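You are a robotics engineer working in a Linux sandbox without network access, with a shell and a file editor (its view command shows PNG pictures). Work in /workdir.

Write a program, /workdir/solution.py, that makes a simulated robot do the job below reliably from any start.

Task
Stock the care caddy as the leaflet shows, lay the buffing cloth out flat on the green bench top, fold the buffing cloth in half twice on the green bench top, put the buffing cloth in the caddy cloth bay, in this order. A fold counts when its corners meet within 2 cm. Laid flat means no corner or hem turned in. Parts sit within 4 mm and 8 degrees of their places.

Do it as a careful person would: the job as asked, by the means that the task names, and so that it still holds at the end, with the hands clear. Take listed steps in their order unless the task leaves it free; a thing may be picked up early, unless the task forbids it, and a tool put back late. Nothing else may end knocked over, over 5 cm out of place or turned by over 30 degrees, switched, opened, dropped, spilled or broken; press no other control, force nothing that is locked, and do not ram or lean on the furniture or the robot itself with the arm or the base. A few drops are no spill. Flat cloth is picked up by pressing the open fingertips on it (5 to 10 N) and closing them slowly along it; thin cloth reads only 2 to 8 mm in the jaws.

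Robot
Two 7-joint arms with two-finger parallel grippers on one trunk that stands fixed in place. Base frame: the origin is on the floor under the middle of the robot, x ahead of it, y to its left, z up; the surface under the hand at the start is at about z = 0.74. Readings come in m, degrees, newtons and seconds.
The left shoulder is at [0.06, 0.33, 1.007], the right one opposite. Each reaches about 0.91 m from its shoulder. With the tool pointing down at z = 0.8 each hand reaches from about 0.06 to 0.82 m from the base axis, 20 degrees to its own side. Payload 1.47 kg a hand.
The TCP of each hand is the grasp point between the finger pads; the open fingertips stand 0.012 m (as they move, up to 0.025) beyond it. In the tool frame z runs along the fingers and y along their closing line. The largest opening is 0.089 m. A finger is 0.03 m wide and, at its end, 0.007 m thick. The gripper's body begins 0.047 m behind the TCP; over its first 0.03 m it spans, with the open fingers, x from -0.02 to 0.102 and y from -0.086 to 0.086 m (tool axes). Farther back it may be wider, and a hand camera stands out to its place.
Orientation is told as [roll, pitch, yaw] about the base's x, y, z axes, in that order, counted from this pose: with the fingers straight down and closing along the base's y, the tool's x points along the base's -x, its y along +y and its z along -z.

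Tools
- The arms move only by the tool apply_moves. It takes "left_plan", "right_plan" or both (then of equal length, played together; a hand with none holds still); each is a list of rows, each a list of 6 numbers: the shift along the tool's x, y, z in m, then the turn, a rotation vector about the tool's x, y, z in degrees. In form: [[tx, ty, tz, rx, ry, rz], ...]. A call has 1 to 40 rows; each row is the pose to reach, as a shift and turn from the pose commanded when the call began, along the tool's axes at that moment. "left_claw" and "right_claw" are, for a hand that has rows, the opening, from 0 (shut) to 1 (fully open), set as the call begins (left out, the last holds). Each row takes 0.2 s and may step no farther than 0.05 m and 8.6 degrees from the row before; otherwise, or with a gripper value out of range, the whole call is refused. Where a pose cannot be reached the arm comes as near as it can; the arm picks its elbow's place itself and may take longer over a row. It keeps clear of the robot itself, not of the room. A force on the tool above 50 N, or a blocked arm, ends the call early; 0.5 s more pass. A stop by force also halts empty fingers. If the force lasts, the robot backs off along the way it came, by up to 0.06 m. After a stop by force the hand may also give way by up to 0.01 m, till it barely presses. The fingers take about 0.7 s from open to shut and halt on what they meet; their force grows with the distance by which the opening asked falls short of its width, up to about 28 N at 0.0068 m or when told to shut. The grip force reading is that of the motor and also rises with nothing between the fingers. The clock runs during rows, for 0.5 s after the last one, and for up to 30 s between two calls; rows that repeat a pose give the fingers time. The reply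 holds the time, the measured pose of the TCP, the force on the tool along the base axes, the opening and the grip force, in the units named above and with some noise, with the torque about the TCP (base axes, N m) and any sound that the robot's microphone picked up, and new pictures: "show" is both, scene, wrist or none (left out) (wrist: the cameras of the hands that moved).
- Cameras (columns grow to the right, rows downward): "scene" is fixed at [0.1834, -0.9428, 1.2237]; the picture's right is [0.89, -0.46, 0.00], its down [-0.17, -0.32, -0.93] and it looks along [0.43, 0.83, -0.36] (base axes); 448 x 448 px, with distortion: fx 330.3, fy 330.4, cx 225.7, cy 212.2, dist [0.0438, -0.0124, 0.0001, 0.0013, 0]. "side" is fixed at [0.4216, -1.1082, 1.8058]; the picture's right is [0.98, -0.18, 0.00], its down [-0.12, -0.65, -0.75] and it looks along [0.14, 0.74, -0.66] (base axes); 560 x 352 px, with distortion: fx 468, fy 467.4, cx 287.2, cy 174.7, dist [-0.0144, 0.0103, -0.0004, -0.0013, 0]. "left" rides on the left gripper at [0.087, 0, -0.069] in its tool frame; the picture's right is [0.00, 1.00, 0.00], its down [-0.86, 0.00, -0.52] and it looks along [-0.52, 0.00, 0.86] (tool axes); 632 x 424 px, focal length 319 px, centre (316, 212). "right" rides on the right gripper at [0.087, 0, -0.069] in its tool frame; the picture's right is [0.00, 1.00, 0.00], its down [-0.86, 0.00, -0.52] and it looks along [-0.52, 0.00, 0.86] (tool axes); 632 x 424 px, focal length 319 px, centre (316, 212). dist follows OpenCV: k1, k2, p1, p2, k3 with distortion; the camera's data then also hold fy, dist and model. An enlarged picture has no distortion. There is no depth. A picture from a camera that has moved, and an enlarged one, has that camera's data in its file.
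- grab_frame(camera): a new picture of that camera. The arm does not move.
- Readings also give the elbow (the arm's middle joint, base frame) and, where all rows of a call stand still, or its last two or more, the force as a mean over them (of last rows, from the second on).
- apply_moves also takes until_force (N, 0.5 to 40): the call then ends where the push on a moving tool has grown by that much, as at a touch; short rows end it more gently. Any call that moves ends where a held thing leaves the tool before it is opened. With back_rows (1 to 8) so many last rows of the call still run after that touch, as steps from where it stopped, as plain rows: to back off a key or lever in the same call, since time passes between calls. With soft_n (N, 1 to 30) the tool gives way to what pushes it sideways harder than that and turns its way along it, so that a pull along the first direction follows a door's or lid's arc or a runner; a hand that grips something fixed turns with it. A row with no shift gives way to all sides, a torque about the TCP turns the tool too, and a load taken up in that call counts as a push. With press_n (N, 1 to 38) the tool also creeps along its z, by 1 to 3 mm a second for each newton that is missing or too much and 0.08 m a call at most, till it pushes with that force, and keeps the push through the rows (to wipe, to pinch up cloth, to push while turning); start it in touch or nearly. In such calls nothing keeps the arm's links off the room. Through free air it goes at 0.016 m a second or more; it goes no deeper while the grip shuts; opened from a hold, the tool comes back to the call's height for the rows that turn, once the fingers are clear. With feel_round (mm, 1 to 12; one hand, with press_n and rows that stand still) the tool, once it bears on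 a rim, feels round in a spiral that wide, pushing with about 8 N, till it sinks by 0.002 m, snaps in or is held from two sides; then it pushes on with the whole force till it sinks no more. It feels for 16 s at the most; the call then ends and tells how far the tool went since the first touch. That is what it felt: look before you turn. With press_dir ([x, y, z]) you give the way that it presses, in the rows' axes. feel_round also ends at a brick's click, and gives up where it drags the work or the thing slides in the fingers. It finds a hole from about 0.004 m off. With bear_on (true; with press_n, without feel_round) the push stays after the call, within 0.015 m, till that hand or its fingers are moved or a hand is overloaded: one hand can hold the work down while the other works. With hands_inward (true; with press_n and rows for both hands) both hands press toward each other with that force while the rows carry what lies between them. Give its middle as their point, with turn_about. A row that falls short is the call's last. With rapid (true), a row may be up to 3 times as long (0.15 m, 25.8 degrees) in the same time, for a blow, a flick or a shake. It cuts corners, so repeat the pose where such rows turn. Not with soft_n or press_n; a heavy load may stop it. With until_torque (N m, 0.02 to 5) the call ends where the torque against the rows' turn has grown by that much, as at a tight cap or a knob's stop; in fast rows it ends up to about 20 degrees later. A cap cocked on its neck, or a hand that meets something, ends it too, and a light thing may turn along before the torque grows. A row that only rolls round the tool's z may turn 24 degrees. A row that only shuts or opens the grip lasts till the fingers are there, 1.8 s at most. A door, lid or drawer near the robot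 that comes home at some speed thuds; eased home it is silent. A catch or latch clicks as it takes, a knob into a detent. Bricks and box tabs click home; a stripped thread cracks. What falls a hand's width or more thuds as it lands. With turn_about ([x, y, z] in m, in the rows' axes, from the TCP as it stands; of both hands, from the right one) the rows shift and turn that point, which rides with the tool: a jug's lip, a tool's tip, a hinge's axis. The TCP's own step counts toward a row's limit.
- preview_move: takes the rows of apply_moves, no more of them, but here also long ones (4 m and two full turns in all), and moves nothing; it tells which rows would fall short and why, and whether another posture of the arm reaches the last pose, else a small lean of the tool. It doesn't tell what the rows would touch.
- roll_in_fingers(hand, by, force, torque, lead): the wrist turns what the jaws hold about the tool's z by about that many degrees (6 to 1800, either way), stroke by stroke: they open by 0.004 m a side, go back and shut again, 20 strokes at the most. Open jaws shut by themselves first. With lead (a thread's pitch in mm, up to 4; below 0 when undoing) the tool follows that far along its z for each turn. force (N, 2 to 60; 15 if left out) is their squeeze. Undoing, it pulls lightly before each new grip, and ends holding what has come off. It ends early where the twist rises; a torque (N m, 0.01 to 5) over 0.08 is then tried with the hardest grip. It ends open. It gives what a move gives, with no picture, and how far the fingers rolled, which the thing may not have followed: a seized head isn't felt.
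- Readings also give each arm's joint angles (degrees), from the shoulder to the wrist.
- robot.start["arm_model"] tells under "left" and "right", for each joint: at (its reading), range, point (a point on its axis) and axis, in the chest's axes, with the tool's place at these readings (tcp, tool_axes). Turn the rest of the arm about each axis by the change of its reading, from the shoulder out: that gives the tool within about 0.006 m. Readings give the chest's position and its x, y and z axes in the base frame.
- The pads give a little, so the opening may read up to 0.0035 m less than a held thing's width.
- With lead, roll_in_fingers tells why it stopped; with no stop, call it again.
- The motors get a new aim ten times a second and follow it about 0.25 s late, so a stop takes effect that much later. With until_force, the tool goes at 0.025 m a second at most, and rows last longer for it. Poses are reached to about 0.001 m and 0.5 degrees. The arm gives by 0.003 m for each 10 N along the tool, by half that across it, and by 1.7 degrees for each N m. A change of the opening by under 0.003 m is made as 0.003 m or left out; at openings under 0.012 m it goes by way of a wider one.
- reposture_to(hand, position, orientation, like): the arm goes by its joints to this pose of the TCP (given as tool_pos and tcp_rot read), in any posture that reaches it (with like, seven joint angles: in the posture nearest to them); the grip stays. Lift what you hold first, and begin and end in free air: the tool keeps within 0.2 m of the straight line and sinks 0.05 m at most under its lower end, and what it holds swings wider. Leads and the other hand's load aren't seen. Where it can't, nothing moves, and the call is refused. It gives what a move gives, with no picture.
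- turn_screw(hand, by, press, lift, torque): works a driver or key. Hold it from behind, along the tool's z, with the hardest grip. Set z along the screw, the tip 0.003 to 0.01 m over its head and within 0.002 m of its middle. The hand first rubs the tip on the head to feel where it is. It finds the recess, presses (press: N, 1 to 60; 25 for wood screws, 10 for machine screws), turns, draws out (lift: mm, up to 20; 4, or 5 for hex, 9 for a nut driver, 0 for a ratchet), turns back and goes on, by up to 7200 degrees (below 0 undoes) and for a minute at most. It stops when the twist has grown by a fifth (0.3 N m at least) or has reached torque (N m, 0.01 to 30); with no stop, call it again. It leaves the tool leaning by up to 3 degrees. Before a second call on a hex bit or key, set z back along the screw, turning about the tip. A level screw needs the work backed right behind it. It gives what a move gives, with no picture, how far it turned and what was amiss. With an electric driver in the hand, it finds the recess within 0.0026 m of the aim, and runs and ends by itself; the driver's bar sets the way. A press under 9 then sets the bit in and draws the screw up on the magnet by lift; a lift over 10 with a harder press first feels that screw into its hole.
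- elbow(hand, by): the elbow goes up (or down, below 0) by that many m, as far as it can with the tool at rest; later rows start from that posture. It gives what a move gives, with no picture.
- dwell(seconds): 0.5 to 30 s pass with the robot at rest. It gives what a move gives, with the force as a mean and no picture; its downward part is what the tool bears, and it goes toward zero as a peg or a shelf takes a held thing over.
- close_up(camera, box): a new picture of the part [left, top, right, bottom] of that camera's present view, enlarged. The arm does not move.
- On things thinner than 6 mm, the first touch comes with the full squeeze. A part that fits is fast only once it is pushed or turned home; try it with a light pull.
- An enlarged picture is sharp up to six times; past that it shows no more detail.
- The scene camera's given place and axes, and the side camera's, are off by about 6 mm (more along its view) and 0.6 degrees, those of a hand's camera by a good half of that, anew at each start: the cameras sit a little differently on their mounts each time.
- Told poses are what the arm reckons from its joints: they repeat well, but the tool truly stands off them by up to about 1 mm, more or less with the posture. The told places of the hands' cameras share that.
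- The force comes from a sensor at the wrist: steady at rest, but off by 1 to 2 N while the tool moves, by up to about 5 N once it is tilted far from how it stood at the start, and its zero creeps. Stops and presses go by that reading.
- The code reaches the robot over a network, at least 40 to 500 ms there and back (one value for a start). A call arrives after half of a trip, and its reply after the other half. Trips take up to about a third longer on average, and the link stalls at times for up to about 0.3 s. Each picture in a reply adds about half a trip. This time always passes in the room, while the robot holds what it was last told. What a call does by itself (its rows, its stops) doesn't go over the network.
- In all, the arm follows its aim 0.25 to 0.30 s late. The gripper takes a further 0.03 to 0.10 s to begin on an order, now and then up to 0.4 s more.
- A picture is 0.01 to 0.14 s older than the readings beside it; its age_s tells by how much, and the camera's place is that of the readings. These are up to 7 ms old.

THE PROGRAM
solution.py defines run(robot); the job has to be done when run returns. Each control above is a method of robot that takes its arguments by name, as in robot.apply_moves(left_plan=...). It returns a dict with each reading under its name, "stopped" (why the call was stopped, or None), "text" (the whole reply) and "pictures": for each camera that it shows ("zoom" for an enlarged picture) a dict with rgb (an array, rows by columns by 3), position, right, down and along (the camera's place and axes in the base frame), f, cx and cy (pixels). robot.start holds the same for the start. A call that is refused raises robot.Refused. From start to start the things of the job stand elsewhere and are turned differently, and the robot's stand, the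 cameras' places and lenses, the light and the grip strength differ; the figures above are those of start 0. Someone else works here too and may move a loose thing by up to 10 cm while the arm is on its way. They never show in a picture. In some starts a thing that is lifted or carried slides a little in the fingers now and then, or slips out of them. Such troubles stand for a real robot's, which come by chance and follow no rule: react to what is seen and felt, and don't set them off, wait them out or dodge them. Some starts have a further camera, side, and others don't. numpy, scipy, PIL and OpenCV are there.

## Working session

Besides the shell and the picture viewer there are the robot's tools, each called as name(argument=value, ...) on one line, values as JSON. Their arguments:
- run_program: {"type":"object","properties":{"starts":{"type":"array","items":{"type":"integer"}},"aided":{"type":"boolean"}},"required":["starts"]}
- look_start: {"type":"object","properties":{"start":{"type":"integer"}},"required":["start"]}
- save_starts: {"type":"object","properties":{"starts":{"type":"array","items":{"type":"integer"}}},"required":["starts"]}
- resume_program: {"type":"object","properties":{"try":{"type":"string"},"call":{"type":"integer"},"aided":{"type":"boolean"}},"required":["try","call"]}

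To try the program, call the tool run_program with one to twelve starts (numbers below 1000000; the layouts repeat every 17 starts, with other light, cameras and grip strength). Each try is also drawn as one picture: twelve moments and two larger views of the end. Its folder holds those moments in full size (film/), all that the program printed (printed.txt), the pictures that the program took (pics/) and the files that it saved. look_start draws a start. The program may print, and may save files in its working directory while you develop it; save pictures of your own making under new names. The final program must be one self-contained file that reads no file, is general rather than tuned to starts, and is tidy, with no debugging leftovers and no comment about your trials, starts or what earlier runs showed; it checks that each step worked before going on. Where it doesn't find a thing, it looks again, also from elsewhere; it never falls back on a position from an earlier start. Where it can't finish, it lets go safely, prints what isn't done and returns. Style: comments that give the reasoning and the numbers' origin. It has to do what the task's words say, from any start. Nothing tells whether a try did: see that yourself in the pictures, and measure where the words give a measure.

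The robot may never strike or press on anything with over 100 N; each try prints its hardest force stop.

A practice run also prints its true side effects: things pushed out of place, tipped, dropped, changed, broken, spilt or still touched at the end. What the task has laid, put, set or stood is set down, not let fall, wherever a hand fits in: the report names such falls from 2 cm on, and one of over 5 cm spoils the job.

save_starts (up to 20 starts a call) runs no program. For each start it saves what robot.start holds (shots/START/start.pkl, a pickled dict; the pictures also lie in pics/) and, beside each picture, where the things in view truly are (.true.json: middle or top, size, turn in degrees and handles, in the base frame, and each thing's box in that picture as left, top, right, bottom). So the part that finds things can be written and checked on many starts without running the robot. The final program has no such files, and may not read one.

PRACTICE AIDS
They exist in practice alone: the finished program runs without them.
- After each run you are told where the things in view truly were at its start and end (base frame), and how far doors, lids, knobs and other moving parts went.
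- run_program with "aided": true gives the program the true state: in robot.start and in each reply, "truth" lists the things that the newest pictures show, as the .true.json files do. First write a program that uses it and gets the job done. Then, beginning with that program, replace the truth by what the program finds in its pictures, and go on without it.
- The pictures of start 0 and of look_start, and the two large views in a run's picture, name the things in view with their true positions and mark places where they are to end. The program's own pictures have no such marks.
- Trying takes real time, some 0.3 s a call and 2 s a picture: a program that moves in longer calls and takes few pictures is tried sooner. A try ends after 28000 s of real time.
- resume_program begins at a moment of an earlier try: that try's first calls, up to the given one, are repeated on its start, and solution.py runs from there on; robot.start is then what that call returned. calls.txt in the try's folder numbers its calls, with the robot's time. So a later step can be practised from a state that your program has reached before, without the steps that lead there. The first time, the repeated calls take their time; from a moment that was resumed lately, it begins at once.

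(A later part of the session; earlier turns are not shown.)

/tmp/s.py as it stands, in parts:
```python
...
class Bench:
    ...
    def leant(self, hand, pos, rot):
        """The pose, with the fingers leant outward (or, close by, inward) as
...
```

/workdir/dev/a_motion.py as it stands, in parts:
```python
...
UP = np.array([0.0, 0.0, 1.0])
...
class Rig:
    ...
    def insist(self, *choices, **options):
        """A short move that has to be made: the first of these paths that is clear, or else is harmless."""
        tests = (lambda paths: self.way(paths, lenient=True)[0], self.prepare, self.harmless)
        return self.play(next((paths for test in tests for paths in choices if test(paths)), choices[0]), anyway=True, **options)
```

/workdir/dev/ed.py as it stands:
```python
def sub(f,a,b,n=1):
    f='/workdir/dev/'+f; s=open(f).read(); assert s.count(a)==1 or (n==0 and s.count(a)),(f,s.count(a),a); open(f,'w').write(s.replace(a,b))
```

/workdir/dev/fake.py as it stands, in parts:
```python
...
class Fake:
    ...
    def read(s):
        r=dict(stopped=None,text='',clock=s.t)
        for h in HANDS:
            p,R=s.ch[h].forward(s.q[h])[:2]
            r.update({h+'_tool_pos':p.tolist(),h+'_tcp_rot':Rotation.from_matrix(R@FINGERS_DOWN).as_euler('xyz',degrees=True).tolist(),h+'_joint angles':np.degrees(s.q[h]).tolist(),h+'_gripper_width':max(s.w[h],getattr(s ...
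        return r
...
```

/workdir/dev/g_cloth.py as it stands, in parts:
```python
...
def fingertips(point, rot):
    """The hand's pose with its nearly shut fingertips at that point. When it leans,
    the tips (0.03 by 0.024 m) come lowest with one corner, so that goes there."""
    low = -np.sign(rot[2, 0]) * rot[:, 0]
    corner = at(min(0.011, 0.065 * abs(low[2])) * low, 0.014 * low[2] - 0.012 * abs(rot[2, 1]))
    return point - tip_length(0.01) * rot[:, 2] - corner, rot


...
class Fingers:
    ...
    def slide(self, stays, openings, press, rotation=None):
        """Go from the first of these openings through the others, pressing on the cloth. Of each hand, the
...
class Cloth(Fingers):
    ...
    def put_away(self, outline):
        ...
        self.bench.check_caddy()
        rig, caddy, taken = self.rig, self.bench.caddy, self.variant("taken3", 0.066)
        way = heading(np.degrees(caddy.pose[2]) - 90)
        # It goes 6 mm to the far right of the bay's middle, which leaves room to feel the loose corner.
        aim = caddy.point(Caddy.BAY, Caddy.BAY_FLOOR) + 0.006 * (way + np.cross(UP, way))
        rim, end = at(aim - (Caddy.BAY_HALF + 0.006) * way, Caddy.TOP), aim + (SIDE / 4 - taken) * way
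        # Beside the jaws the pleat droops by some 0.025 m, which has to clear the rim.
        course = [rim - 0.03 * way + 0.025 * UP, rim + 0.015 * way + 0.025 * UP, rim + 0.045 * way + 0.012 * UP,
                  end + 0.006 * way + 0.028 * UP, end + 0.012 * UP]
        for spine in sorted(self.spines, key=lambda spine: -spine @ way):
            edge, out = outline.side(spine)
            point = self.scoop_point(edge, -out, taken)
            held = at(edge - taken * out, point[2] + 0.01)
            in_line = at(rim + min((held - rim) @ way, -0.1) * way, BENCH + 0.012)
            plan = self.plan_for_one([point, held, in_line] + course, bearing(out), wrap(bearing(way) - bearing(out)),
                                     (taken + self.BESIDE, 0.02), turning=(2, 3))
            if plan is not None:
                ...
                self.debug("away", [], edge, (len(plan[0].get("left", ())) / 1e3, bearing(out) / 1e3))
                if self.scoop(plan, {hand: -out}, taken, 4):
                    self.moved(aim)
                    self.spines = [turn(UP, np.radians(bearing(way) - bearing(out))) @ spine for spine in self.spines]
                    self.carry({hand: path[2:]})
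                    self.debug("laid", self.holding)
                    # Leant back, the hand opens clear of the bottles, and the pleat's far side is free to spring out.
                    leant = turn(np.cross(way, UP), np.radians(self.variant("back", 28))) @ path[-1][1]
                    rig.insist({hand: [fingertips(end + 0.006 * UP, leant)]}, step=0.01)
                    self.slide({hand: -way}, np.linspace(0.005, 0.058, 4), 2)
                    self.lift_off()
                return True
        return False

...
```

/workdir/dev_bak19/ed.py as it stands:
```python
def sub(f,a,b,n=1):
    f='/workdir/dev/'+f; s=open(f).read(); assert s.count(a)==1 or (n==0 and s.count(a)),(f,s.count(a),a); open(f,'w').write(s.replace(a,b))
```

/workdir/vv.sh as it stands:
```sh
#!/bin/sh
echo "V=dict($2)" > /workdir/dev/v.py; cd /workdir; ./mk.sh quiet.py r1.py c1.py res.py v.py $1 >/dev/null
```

View /workdir/v/a.png

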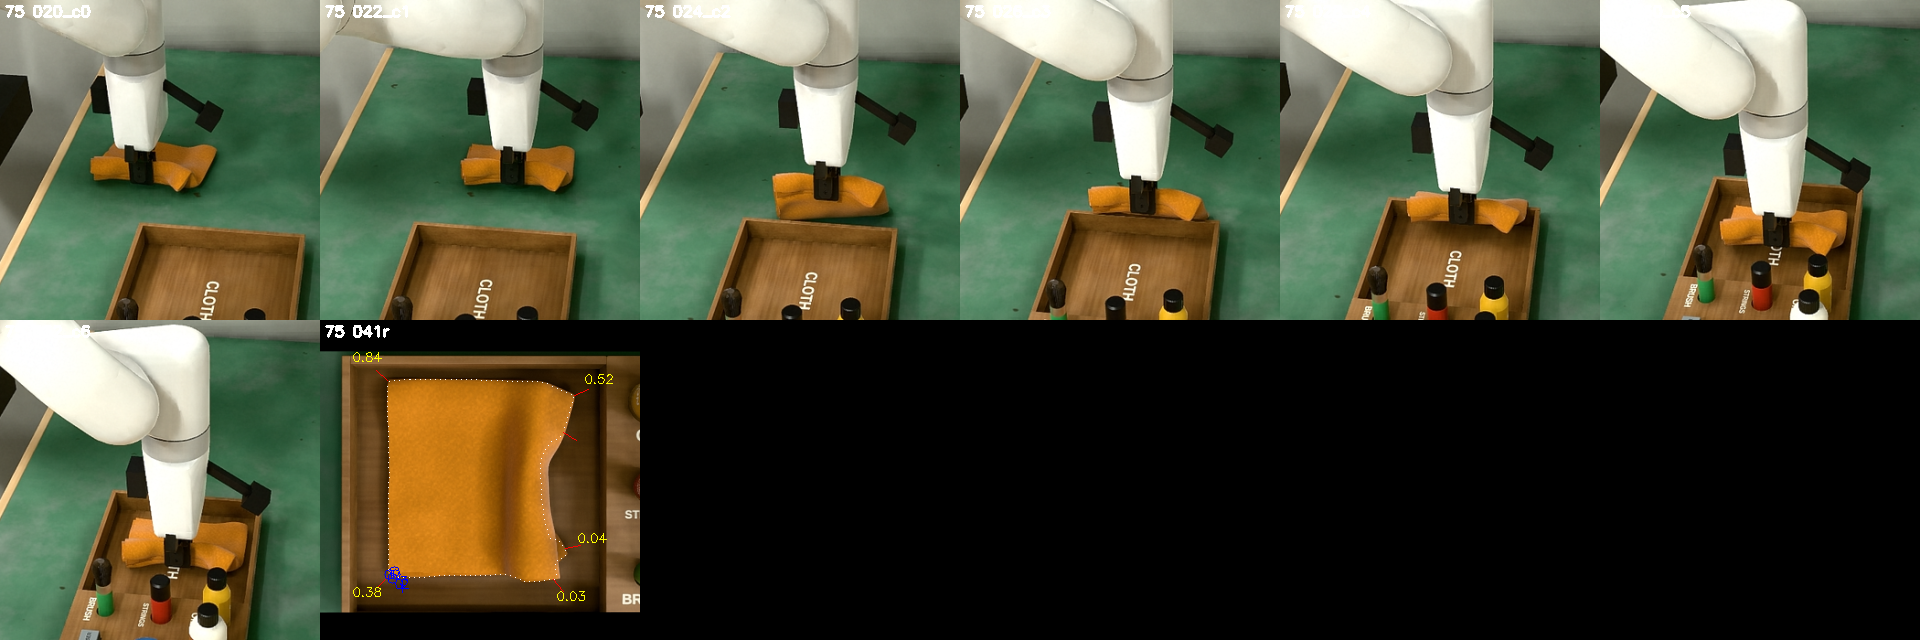

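```bash
cd /workdir/dev; grep -n "def play" -A48 a_motion.py; python3 - <<'E'
exec(open('/workdir/dev/ed.py').read())
sub('g_cloth.py','''                    rig.insist({hand: [fingertips(end + 0.006 * UP, leant)]}, step=0.01)
                    self.slide({hand: -way}, np.linspace(0.005, 0.058, 4), 2)
''','''                    pos = fingertips(end + self.variant("hi", 0.02) * UP, leant)[0]
                    rig.insist({hand: [(pos, leant)]}, step=0.01)
                    ahead = np.sign(leant[:, 1] @ way) * leant[:, 1]
                    rig.insist({hand: [(pos + 0.027 * ahead, leant)]}, step=0.03, grip=0.06, hold=2)
                    self.debug("opened", self.holding)
''')
sub('g_cloth.py','''end + 0.006 * way + 0.028 * UP, end + 0.012 * UP]''','''end + 0.006 * way + 0.028 * UP, end + 0.02 * UP]''')
E
sed -i "s/_go2(c,b,g); print('stacked'.*/_go2(c,b,g)/" x34.py; cd ..; ./vv.sh "x34.py" "seq=[.052],steps=0,snap=('laid','opened')"
```

```text
366:    def play(self, paths, step=0.04, degrees=8.0, hold=0, grip=None, anyway=False, **options):
367-        """Move the hands together through their lists of (position, axes).
368-        `anyway` is for short moves, such as letting go, that need not go well as long as they are harmless."""
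369-        spins = self.way(paths)[0] or self.way(paths, lenient=True)[0]
370-        if spins is None and not (anyway and self.harmless(paths)):
371-            raise Failed(f"there is no clear way for the {' and '.join(paths)} arm")
372-        starts = {h: self.pose(h) for h in paths}
373-        rows = {h: r + r[-1:] * hold for h, r in self.rows(starts, paths, step, degrees, spins).items()}
374-        for first in range(0, len(next(iter(rows.values()))), 40):
375-            for h in paths:
376-                pos, rot = starts[h]
377-                part = rows[h][first:first + 40]
378-                options[h + "_plan"] = [np.r_[(p - pos) @ rot, np.degrees(rotvec(rot.T @ r))].tolist()
379-                                        for p, r in part]
380-                if grip is not None:
381-                    options[h + "_claw"] = float(np.clip(grip / FULL_OPENING, 0, 1))
382-                starts[h] = part[-1]
383-            reply = self.call("apply_moves", **options)
384-            if reply["stopped"]:
385-                break
386-        return reply
387-
388-    def go(self, hand, pos, rot=None, **options):
389-        rot = self.pose(hand)[1] if rot is None else rot
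390-        return self.play({hand: [(np.asarray(pos, float), rot)]}, **options)
391-
392-    def grip(self, hands, opening, rows=1, **options):
393-        """Set the opening (m) with the arms at rest."""
394-        for h in [hands] if isinstance(hands, str) else hands:
395-            options[h + "_plan"] = [[0.0] * 6] * rows
396-            options[h + "_claw"] = float(np.clip(opening / FULL_OPENING, 0, 1))
397-        return self.call("apply_moves", **options)
398-
399-    def swing_elbow(self, hand, goal=None, tolerance=8.0):
400-        """Bring the elbow to where it is at the joint angles `goal`, or to its usual place. The robot goes there
401-        by its joints; the tool then dips by 15 mm in a step of 25 degrees, or by 2.5 mm in one of 10. From a posture of
402-        another kind it swings wide, which is only done high above the things: False if it is not done for that reason."""
403-        chain, (pos, rot), joints = self.chain[hand], self.pose(hand), self.joints()
404-        now = chain.swivel(chain.forward(joints[hand])[2])
405-        swivel = self.SWIVELS[hand][0] if goal is None else chain.swivel(chain.forward(goal)[2])
406-        last = chain.posture(pos, rot, swivel, goal)
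407-        if last is None or np.abs(last - joints[hand]).max() < np.radians(tolerance):
408-            return True
409-        if self.slack({**joints, hand: last}, [hand]) < -0.2 or self.room({**joints, hand: last}, [hand]) < 0:
410-            return True
411-        steps, step = [joints[hand]], np.radians(10 if pos[2] < BENCH + 0.07 else 25)
412-        for value in np.linspace(now, swivel, int(np.ceil(abs(swivel - now) / step)) + 1)[1:-1]:
413-            q = chain.solve(steps[-1], pos, rot, value, rounds=30)
414-            if q is not None and self.slack({hand: q}, [hand]) > -0.15:
```

resume_program(try="122_start75", call=312, aided=true)

```text
start 75: the program ran to its end; ended at 562 s after 26 calls; force stops 0; side effects: none; picture: runs/135_start75/film.png
truly, at the start (base frame, m): guitar polish bottle middle [0.365, -0.163, 0.796], turned -120.0 degrees; lemon oil bottle middle [0.333, -0.273, 0.789], turned 77.0 degrees; fret paste tin middle [0.32, 0.146, 0.753], turned -50.0 degrees; string cleaner stick middle [0.285, -0.28, 0.78], turned -107.0 degrees; fret eraser middle [0.343, -0.029, 0.754], turned 161.0 degrees; dusting brush middle [0.342, 0.026, 0.79], turned -79.0 degrees; buffing cloth middle [0.458, 0.246, 0.763], its own corners [[0.409, 0.25, 0.741], [0.428, 0.142, 0.741], [0.392, 0.236, 0.796], [0.547, 0.356, 0.741]], 23% lying open; green bench top top [0.678, 0.135, 0.74], turned 90.0 degrees; caddy cloth bay top [0.532, -0.036, 0.746], turned 90.0 degrees; care caddy middle [0.532, -0.102, 0.757], turned -90.0 degrees; care kit leaflet middle [0.841, -0.05, 0.873], turned -89.0 degrees
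truly, at the end (base frame, m): guitar polish bottle middle [0.598, -0.23, 0.804], turned -121.0 degrees; lemon oil bottle middle [0.598, -0.162, 0.797], turned 136.0 degrees; fret paste tin middle [0.531, -0.231, 0.775], turned 43.0 degrees; string cleaner stick middle [0.536, -0.161, 0.788], turned 173.0 degrees; fret eraser middle [0.467, -0.229, 0.774], turned 90.0 degrees; dusting brush middle [0.473, -0.16, 0.798], turned -80.0 degrees; buffing cloth middle [0.535, -0.039, 0.75], its own corners [[0.462, 0.027, 0.755], [0.458, 0.025, 0.751], [0.46, 0.023, 0.749], [0.467, 0.031, 0.748]], 26% lying open; green bench top top [0.678, 0.135, 0.74], turned 90.0 degrees; caddy cloth bay top [0.532, -0.036, 0.746], turned 90.0 degrees; care caddy middle [0.532, -0.102, 0.757], turned -90.0 degrees
```

```bash
cd /workdir; tail -n +5 runs/135_start75/log.txt | cut -c1-200;  N=320 python3 dev/story.py 135/75:5:999
```

```text
#4 t=531 away [407, 132, 740] [0, -93]
#16 t=548 scoop r[412, 185, 743] yaw178 ln2 sw-1 F[0.9, -2.9, 10.0] w8.0
#17 t=554 laid r[536, -65, 759] yaw180 ln1 sw1 F[0.8, -0.6, -0.3] w6.8
#21 t=558 opened r[538, -87, 784] yaw180 ln28 sw6 F[0.4, -0.6, -0.2] w60.4
True
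#26 t=562 LOOK folds=2 open=0.24 whole=True bay=1 neat=1 sides [153, 141, 142, 140] stray 5 mid [538, -39] truth [[462, 27, 755], [458, 25, 751], [460, 23, 749], [467, 31, 748]] 0.26 0.762 apart 11
[[0, 0, 15], [-4, -2, 11], [-2, -4, 9], [5, 4, 8]]
rt 59 31.399999999999977 15:00:52
3
```

View /workdir/v/a.png

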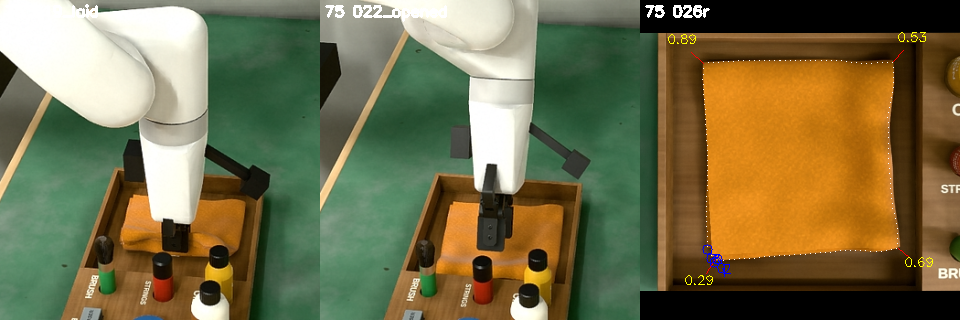

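```bash
cd /workdir/dev; sed -n 270,290p e_stock.py; grep -n "main" c_find.py | head -20; cat t_plan.py; cat r1.py quiet.py; cat dbg.py; cat ../mk.sh
```

```text
        The camera rides with the hand, so unless the part has slid or turned between
        the pads, its edges and print are on the same pixels as when it was taken."""
        rig, shape = self.rig, grasp.part.shape
        if abs(rig.opening("right") - grasp.width + 0.0015) > 0.004:
            return False
        first, (pos, rot), (foot, axes) = grasp.origin
        pivot = pos + (tip_length(grasp.width) - 0.012) * rot[:, 2]
        points, normals = foot + shape.surface[0] @ axes.T, shape.surface[1] @ axes.T
        points = points[(((first.pos - points) * normals).sum(1) > 0)
                        & (first.sample(first.free, first.project(points)) > 0.99)]
        before, after = first.sample(first.edges(), first.project(points)), view.edges()
        before = unit(before - before.mean())

        def moved(values):
            tipped = turn(rot[:, 1], values[1])
            return tipped, pivot - tipped @ (pivot + values[0] * axes[:, 2])

        def score(rows):
            pixels = first.project(np.array([points @ r.T + p for r, p in map(moved, rows)], np.float32))
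            seen = view.sample(after, pixels)
            seen -= seen.mean(1, keepdims=True)
268:        self.main = next(iter(self.spots))
284:        paints are in their places and the main one stops at the outline.
302:        spill = seen * view.sample(view.paint(self.main), pixels) + 0.4 * (1 - seen)
415:        blot = cv2.dilate(view.paint(shape.main) * mask, np.ones((7, 7)))
416:        middle = shape.spots[shape.main][0].mean(0)
import os
exec(open('/workdir/dev/fake.py').read())
VAR=eval(os.environ.get("VAR","{'left':2}")); Cloth.variant=lambda s,k,d:VAR.get(k,d)
def dbg(s,tag,hands,*a):
    if tag in('chose','fold','away','wipe','again','trail','join','shift'): print(' ',tag,*[(np.array(x)*1e3).round().astype(int).tolist() for x in (a if tag=='wipe' else a[-1:])],end='')
    if tag=='felt': print(' FELT',end='')
    if tag=='stretched': print(' span%.2f'%(s.rig.pose('left')[0][1]-s.rig.pose('right')[0][1]),end='')
    if tag in('shut','scoop','laid','trailed'): print('  ',*[f"{h[0]}:yaw{bearing(-s.rig.pose(h)[1][:,0])%360:.0f} ln{np.degrees(np.arccos(-s.rig.pose(h)[1][2,2])):.0f} sw{np.degrees(Chain.swivel(s.rig.chain[h].forward(s.rig.joints()[h])[2])):.0f}" for h in hands],end='')
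Cloth.debug=dbg
def mk(poly,only=None):
    c=np.mean(poly,0); R=attitude(180); v=View(dict(rgb=np.full((600,600,3),100,np.uint8),f=500,cx=300,cy=300,position=at(c,1.24),right=[0,-1,0],down=[-1,0,0],along=[0,0,-1]))
    px=np.zeros((600,600),np.uint8); cv2.fillPoly(px,[v.project(np.array([at(p,BENCH) for p in poly])).round().astype(np.int32)],1)
    o=Outline(v,px,v.free,BENCH+0.002); T=o.tips()
    if only is not None:
        T=[t for t in T if min(np.linalg.norm(t.point-poly[i]) for i in only)<0.02]
        for t in T: t.merit=0.9
    o.tips=lambda:T; return o
Bench.recheck_caddy=lambda s,v:True; hand_view0=hand_view
def hand_view(rig,hand,reply=None): return hand_view0(rig,hand,reply) if reply else hand_view0(rig,hand,rig.robot.start)
W=os.environ.get('W','dlwf')
for n in map(int,sys.argv[1:]):
    r,b,g=setup(n); c=Cloth(b); print('\nstart',n,round(c.front,3),round(c.right,3),b.leaflet,end='')
    def look():
        h=c.hover(c.spot); P=g.pose(h); print(' view',h[0],(P[0]+P[1]@CAMERA_AT-c.spot)[:2].round(2),end='')
    def step(name,f,w=0.003):
        t=time.time(); t1=r.t; k=r.rep; print('\n ',name,end=''); r.least=w
        try: look(); x=f()
        except Failed as e: import traceback; print(' FAILED',e,[f.name for f in traceback.extract_tb(e.__traceback__)][2:],end=''); c.holding=[]
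        else: print(' ->',x,end='')
        print(f' cpu{time.time()-t:.1f} sim{r.t-t1:.0f} rep{r.rep-k}',end='')
    h=at(r.T['buffing cloth']['centre'],BENCH); m=c.middle; S=SIDE/2
    H=[h+(0.03,0.12,0),h+(-0.06,0.02,0),h+(-0.02,-0.1,0),h+(0.06,-0.02,0)]
    if 'd' in W:
        for k,sd in ((0,1),(1,-1),(2,1),(3,-1),('bay',1)):
            bay=b.caddy.point(Caddy.BAY,BENCH)
            step('draw',lambda:c.draw_out(mk(H,[k]) if k!='bay' else mk([bay+0.07*np.array(v) for v in ((1,1,0),(1,-1,0),(-1,-1,0),(-1,1,0))],[2])))
            if not c.holding: continue
            hd=at(c.fingertip('left'),BENCH); u=c.way; t=hd-0.35*u; v=np.cross(UP,u)*sd; B=hd-0.2*u+0.07*v; t=t+(k==2)*0.07*u+0.02*v
            D=[hd,B,t,t+0.15*u-0.05*v]
            step('tail',lambda:c.take_second(mk(D,[2])))
            if c.holding==['right']:
                p=at(c.fingertip('right'),BENCH); A=p+((-0.2,0.17,0),(-0.25,0.09,0))[k==2]
                step('apex',lambda:c.take_second(mk([p+(0.02,-0.03,0),p+(0.02,0.35,0),A],[2])))
            print(' holding',c.holding,end=''); c.set_down()
    C=[m+(-S,S,0),m+(-S,-S,0),m+(S,-S,0),m+(S,S,0)]
    for nm,only in (('near',(0,1)),('far',(2,3)))*('l' in W): step(nm,lambda:c.lay_out(mk(C,only)))
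    def rect(t,w,a,b): u=np.cross(w,UP); return [t+i*a/2*w+j*b/2*u for i,j in ((1,1),(1,-1),(-1,-1),(-1,1))]
    def wp(fl):
        o=mk(C); o.flaps=lambda:fl; c.wiped=[]; return c.wipe(o)
    def sh(o): c.shifts=0; return c.shift(o,0.022)
    if 's' in W:
        for d,a in (((-0.07,0,0),0),((0.08,0.04,0),10),((0,-0.04,0),-20),((0.05,0.1,0),30)): step('shift',lambda:sh(mk(rect(m+d,heading(a),SIDE,SIDE))))
    if 'w' in W:
        step('wipefar',lambda:wp([(m+(S-0.08,s*(S-0.04),0),0) for s in (1,-1)]))
        step('wipenear',lambda:wp([(m+(-S+0.06,s*(S-0.04),0),180) for s in (1,-1)]))
        for i in range(4): step('wipec%d'%i,lambda:wp([(m+0.72*(C[i]-m),bearing(C[i]-m))]))
    if 'f' in W:
      for a in eval(os.environ.get('A','[0]')):
        w=heading(a); c.folds=0; step('fold1',lambda:c.fold(mk(rect(m+(float(os.environ.get('DX',0)),0,0),w,SIDE,SIDE))))
        if c.folds==1:
            step('turn',lambda:sh(mk(rect(c.spot,heading(a/2),S,SIDE))))
            step('fold2',lambda:c.fold_again(mk(rect(m,heading(90+a/2),S,SIDE))),0.005)
        if c.folds==2:
            step('felt',lambda:c.stacked(mk(rect(c.spot,w,S,S))),0.0)
            step('bay',lambda:c.put_away(mk(rect(c.spot,w,S,S))),0.01)
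            step('felt',lambda:c.stacked(mk(rect(c.spot,heading(np.degrees(b.caddy.pose[2])),S,S))),0.0)
def _tr(s,g):
    t=s.rig.truth.get(g.part.name)
    if not t: return ''
    f,a=g.part_at(*s.rig.pose('right')); return (np.array(t['centre'])-f-a[:,2]*g.part.shape.height/2)@s.rig.pose('right')[1]*1e3,t['tilt']
def _d0(s,L):
    g=L['grasp']; print(f"#{s.rig.n} {g.part.key} up={g.part.upright()} yaw{g.yaw} p{g.pitch} sure={g.part.sure:.2f} low",(L['pose'][0]-g.part.pose[0])@L['rot']*1e3,round(L['agreed'],2),L['stopped'] or '')
def _d(s,L):
    g=L['grasp']; print(f"     held w={s.rig.opening('right')} dy={s.dy*1e3:.1f}",L['values']*[1e3,57.3],'match %.2f still %.2f'%(L['match'],L['still']),'true',*_tr(s,g))
def _d2(s,L):
    g=L['grasp']; f=g.part_at(*s.rig.pose('right'))[0]; print('     in:',L['miss'][:2]*1e3,(f-L['seat'])*1e3,'misfit',round(s.bench.misfit,2),'t',s.rig.now['clock'])
Stocker.debug=_d; Stocker.debug2=_d2; Stocker.debug0=_d0
def run(robot):
    b=Bench(robot)
    try:
        b.look_round(); print('cad',b.caddy.pose*[1e3,1e3,57.3],round(b.caddy.misfit,2),[p.key for p in b.parts if p.pose is None])
        Stocker(b).stock()
    except Exception: print(traceback.format_exc()[-600:])
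    print('rt',round(time.time()-b.rig.t0),b.rig.now['clock'],[p.key for p in b.parts if not p.seated])
# all prints go to a file, not to the reply
import builtins
_lf=open('log.txt','w')
def print(*a,**k): k.pop('flush',0); builtins.print(*a,file=_lf,flush=True,**k)


# ======================= DEBUG =======================
import time,pickle,traceback
np.set_printoptions(precision=1,suppress=True,linewidth=170)
_Rig=Rig
class Rig(_Rig):
    def __init__(s,robot):
        super().__init__(robot); s.truth={}; s.t0=time.time(); s.n=0; s.note(robot.start); s.tag=''; s.log=[]
    def note(s,r):
        for t in r.get('truth') or []: s.truth[t['name']]=t
    def call(s,name,**a):
        if name=='reposture_to' and np.abs(np.radians(a['like'])-s.joints()[a['hand']]).max()>1: print('   WIDE',s.n+1,a['hand'],np.degrees(s.joints()[a['hand']]).round(),np.round(a['like']),a['position'])
        try: r=super().call(name,**a)
        except s.robot.Refused as e: print('   REFUSED',name,e,a.get('hand'),a.get('like'),np.degrees(s.joints()[a.get('hand','left')])); raise
        s.note(r); s.n+=1
        if 'other arm' in r['text']: print('   ARMS',round(s.room(s.joints(),[]),3),[np.degrees(q).round().tolist() for q in s.joints().values()])
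        for l in r['text'].split('\n'):
            if not l.startswith(('left_','right_','clock','chest','stops so far','taken','left joints allow','right joints allow')) and 'times; it has' not in l and 'as much as was asked' not in l and l.strip(): s.log.append(f'{s.n} {l}'); QUIET and any(q in l for q in QUIET) or print('   !',s.n,l[:160])
        return r
    def say(s,tag,h):
        r=s.now
        print(f"#{s.n} {tag} t={r['clock']} rt={time.time()-s.t0:.0f} {h[0]} p={r[h+'_tool_pos']} F={r[h+'_wrist_force']} w={r[h+'_gripper_width']} g={r[h+'_finger_force']} sw={np.degrees(Chain.swivel(s.chain[h].forward(s.joints()[h])[2])):.0f}",flush=True)
    def cloth(s):
        t=s.truth['buffing cloth']; print('  cloth',t['own_corners'],t['lies_open'],t['top_z']); return np.array(t['own_corners'])
    def play(s,paths,**k):
        try: return super().play(paths,**k)
        except Failed:
            J=s.joints(); rows=s.rows({h:s.pose(h) for h in paths},paths,0.04,10.)
            for ps in zip(*rows.values()):
                J2=dict(J,**{h:s.chain[h].solve(J[h],*p) for h,p in zip(rows,ps)}); bad=any(q is None for q in J2.values())
                if bad or s.slack(J2,rows)<0 or s.room(J2,rows)<0.008:
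                    print('   WHY',list(rows),[(p[0]*1000).round() for p in ps],[np.degrees(q).round() for q in J.values()],None if bad else (round(s.slack(J2,rows),2),round(s.room(J2,rows),3))); break
                J=J2
            raise
QUIET=['head pan','hardest press']
_hand_view=hand_view
def hand_view(rig,hand,reply=None):
    reply=reply or rig.call('grab_frame',camera=hand)
    v=_hand_view(rig,hand,reply); v.n=rig.n
    import sys
    pickle.dump(dict(pic=reply['pictures'].get('zoom') or reply['pictures'][hand],hand=hand,mount=rig.mount[hand],light=v.light,read={k:x for k,x in rig.now.items() if k not in('pictures','text')},truth=dict(rig.truth),who=sys._getframe(1).f_code.co_name),open(f'p{rig.n:03d}{hand[0]}.pkl','wb'))
    return v
#!/bin/sh
cd /workdir/dev && cat [a-h]_*.py dbg.py "$@" > ../solution.py && python3 -m py_compile ../solution.py && wc -l ../solution.py
```

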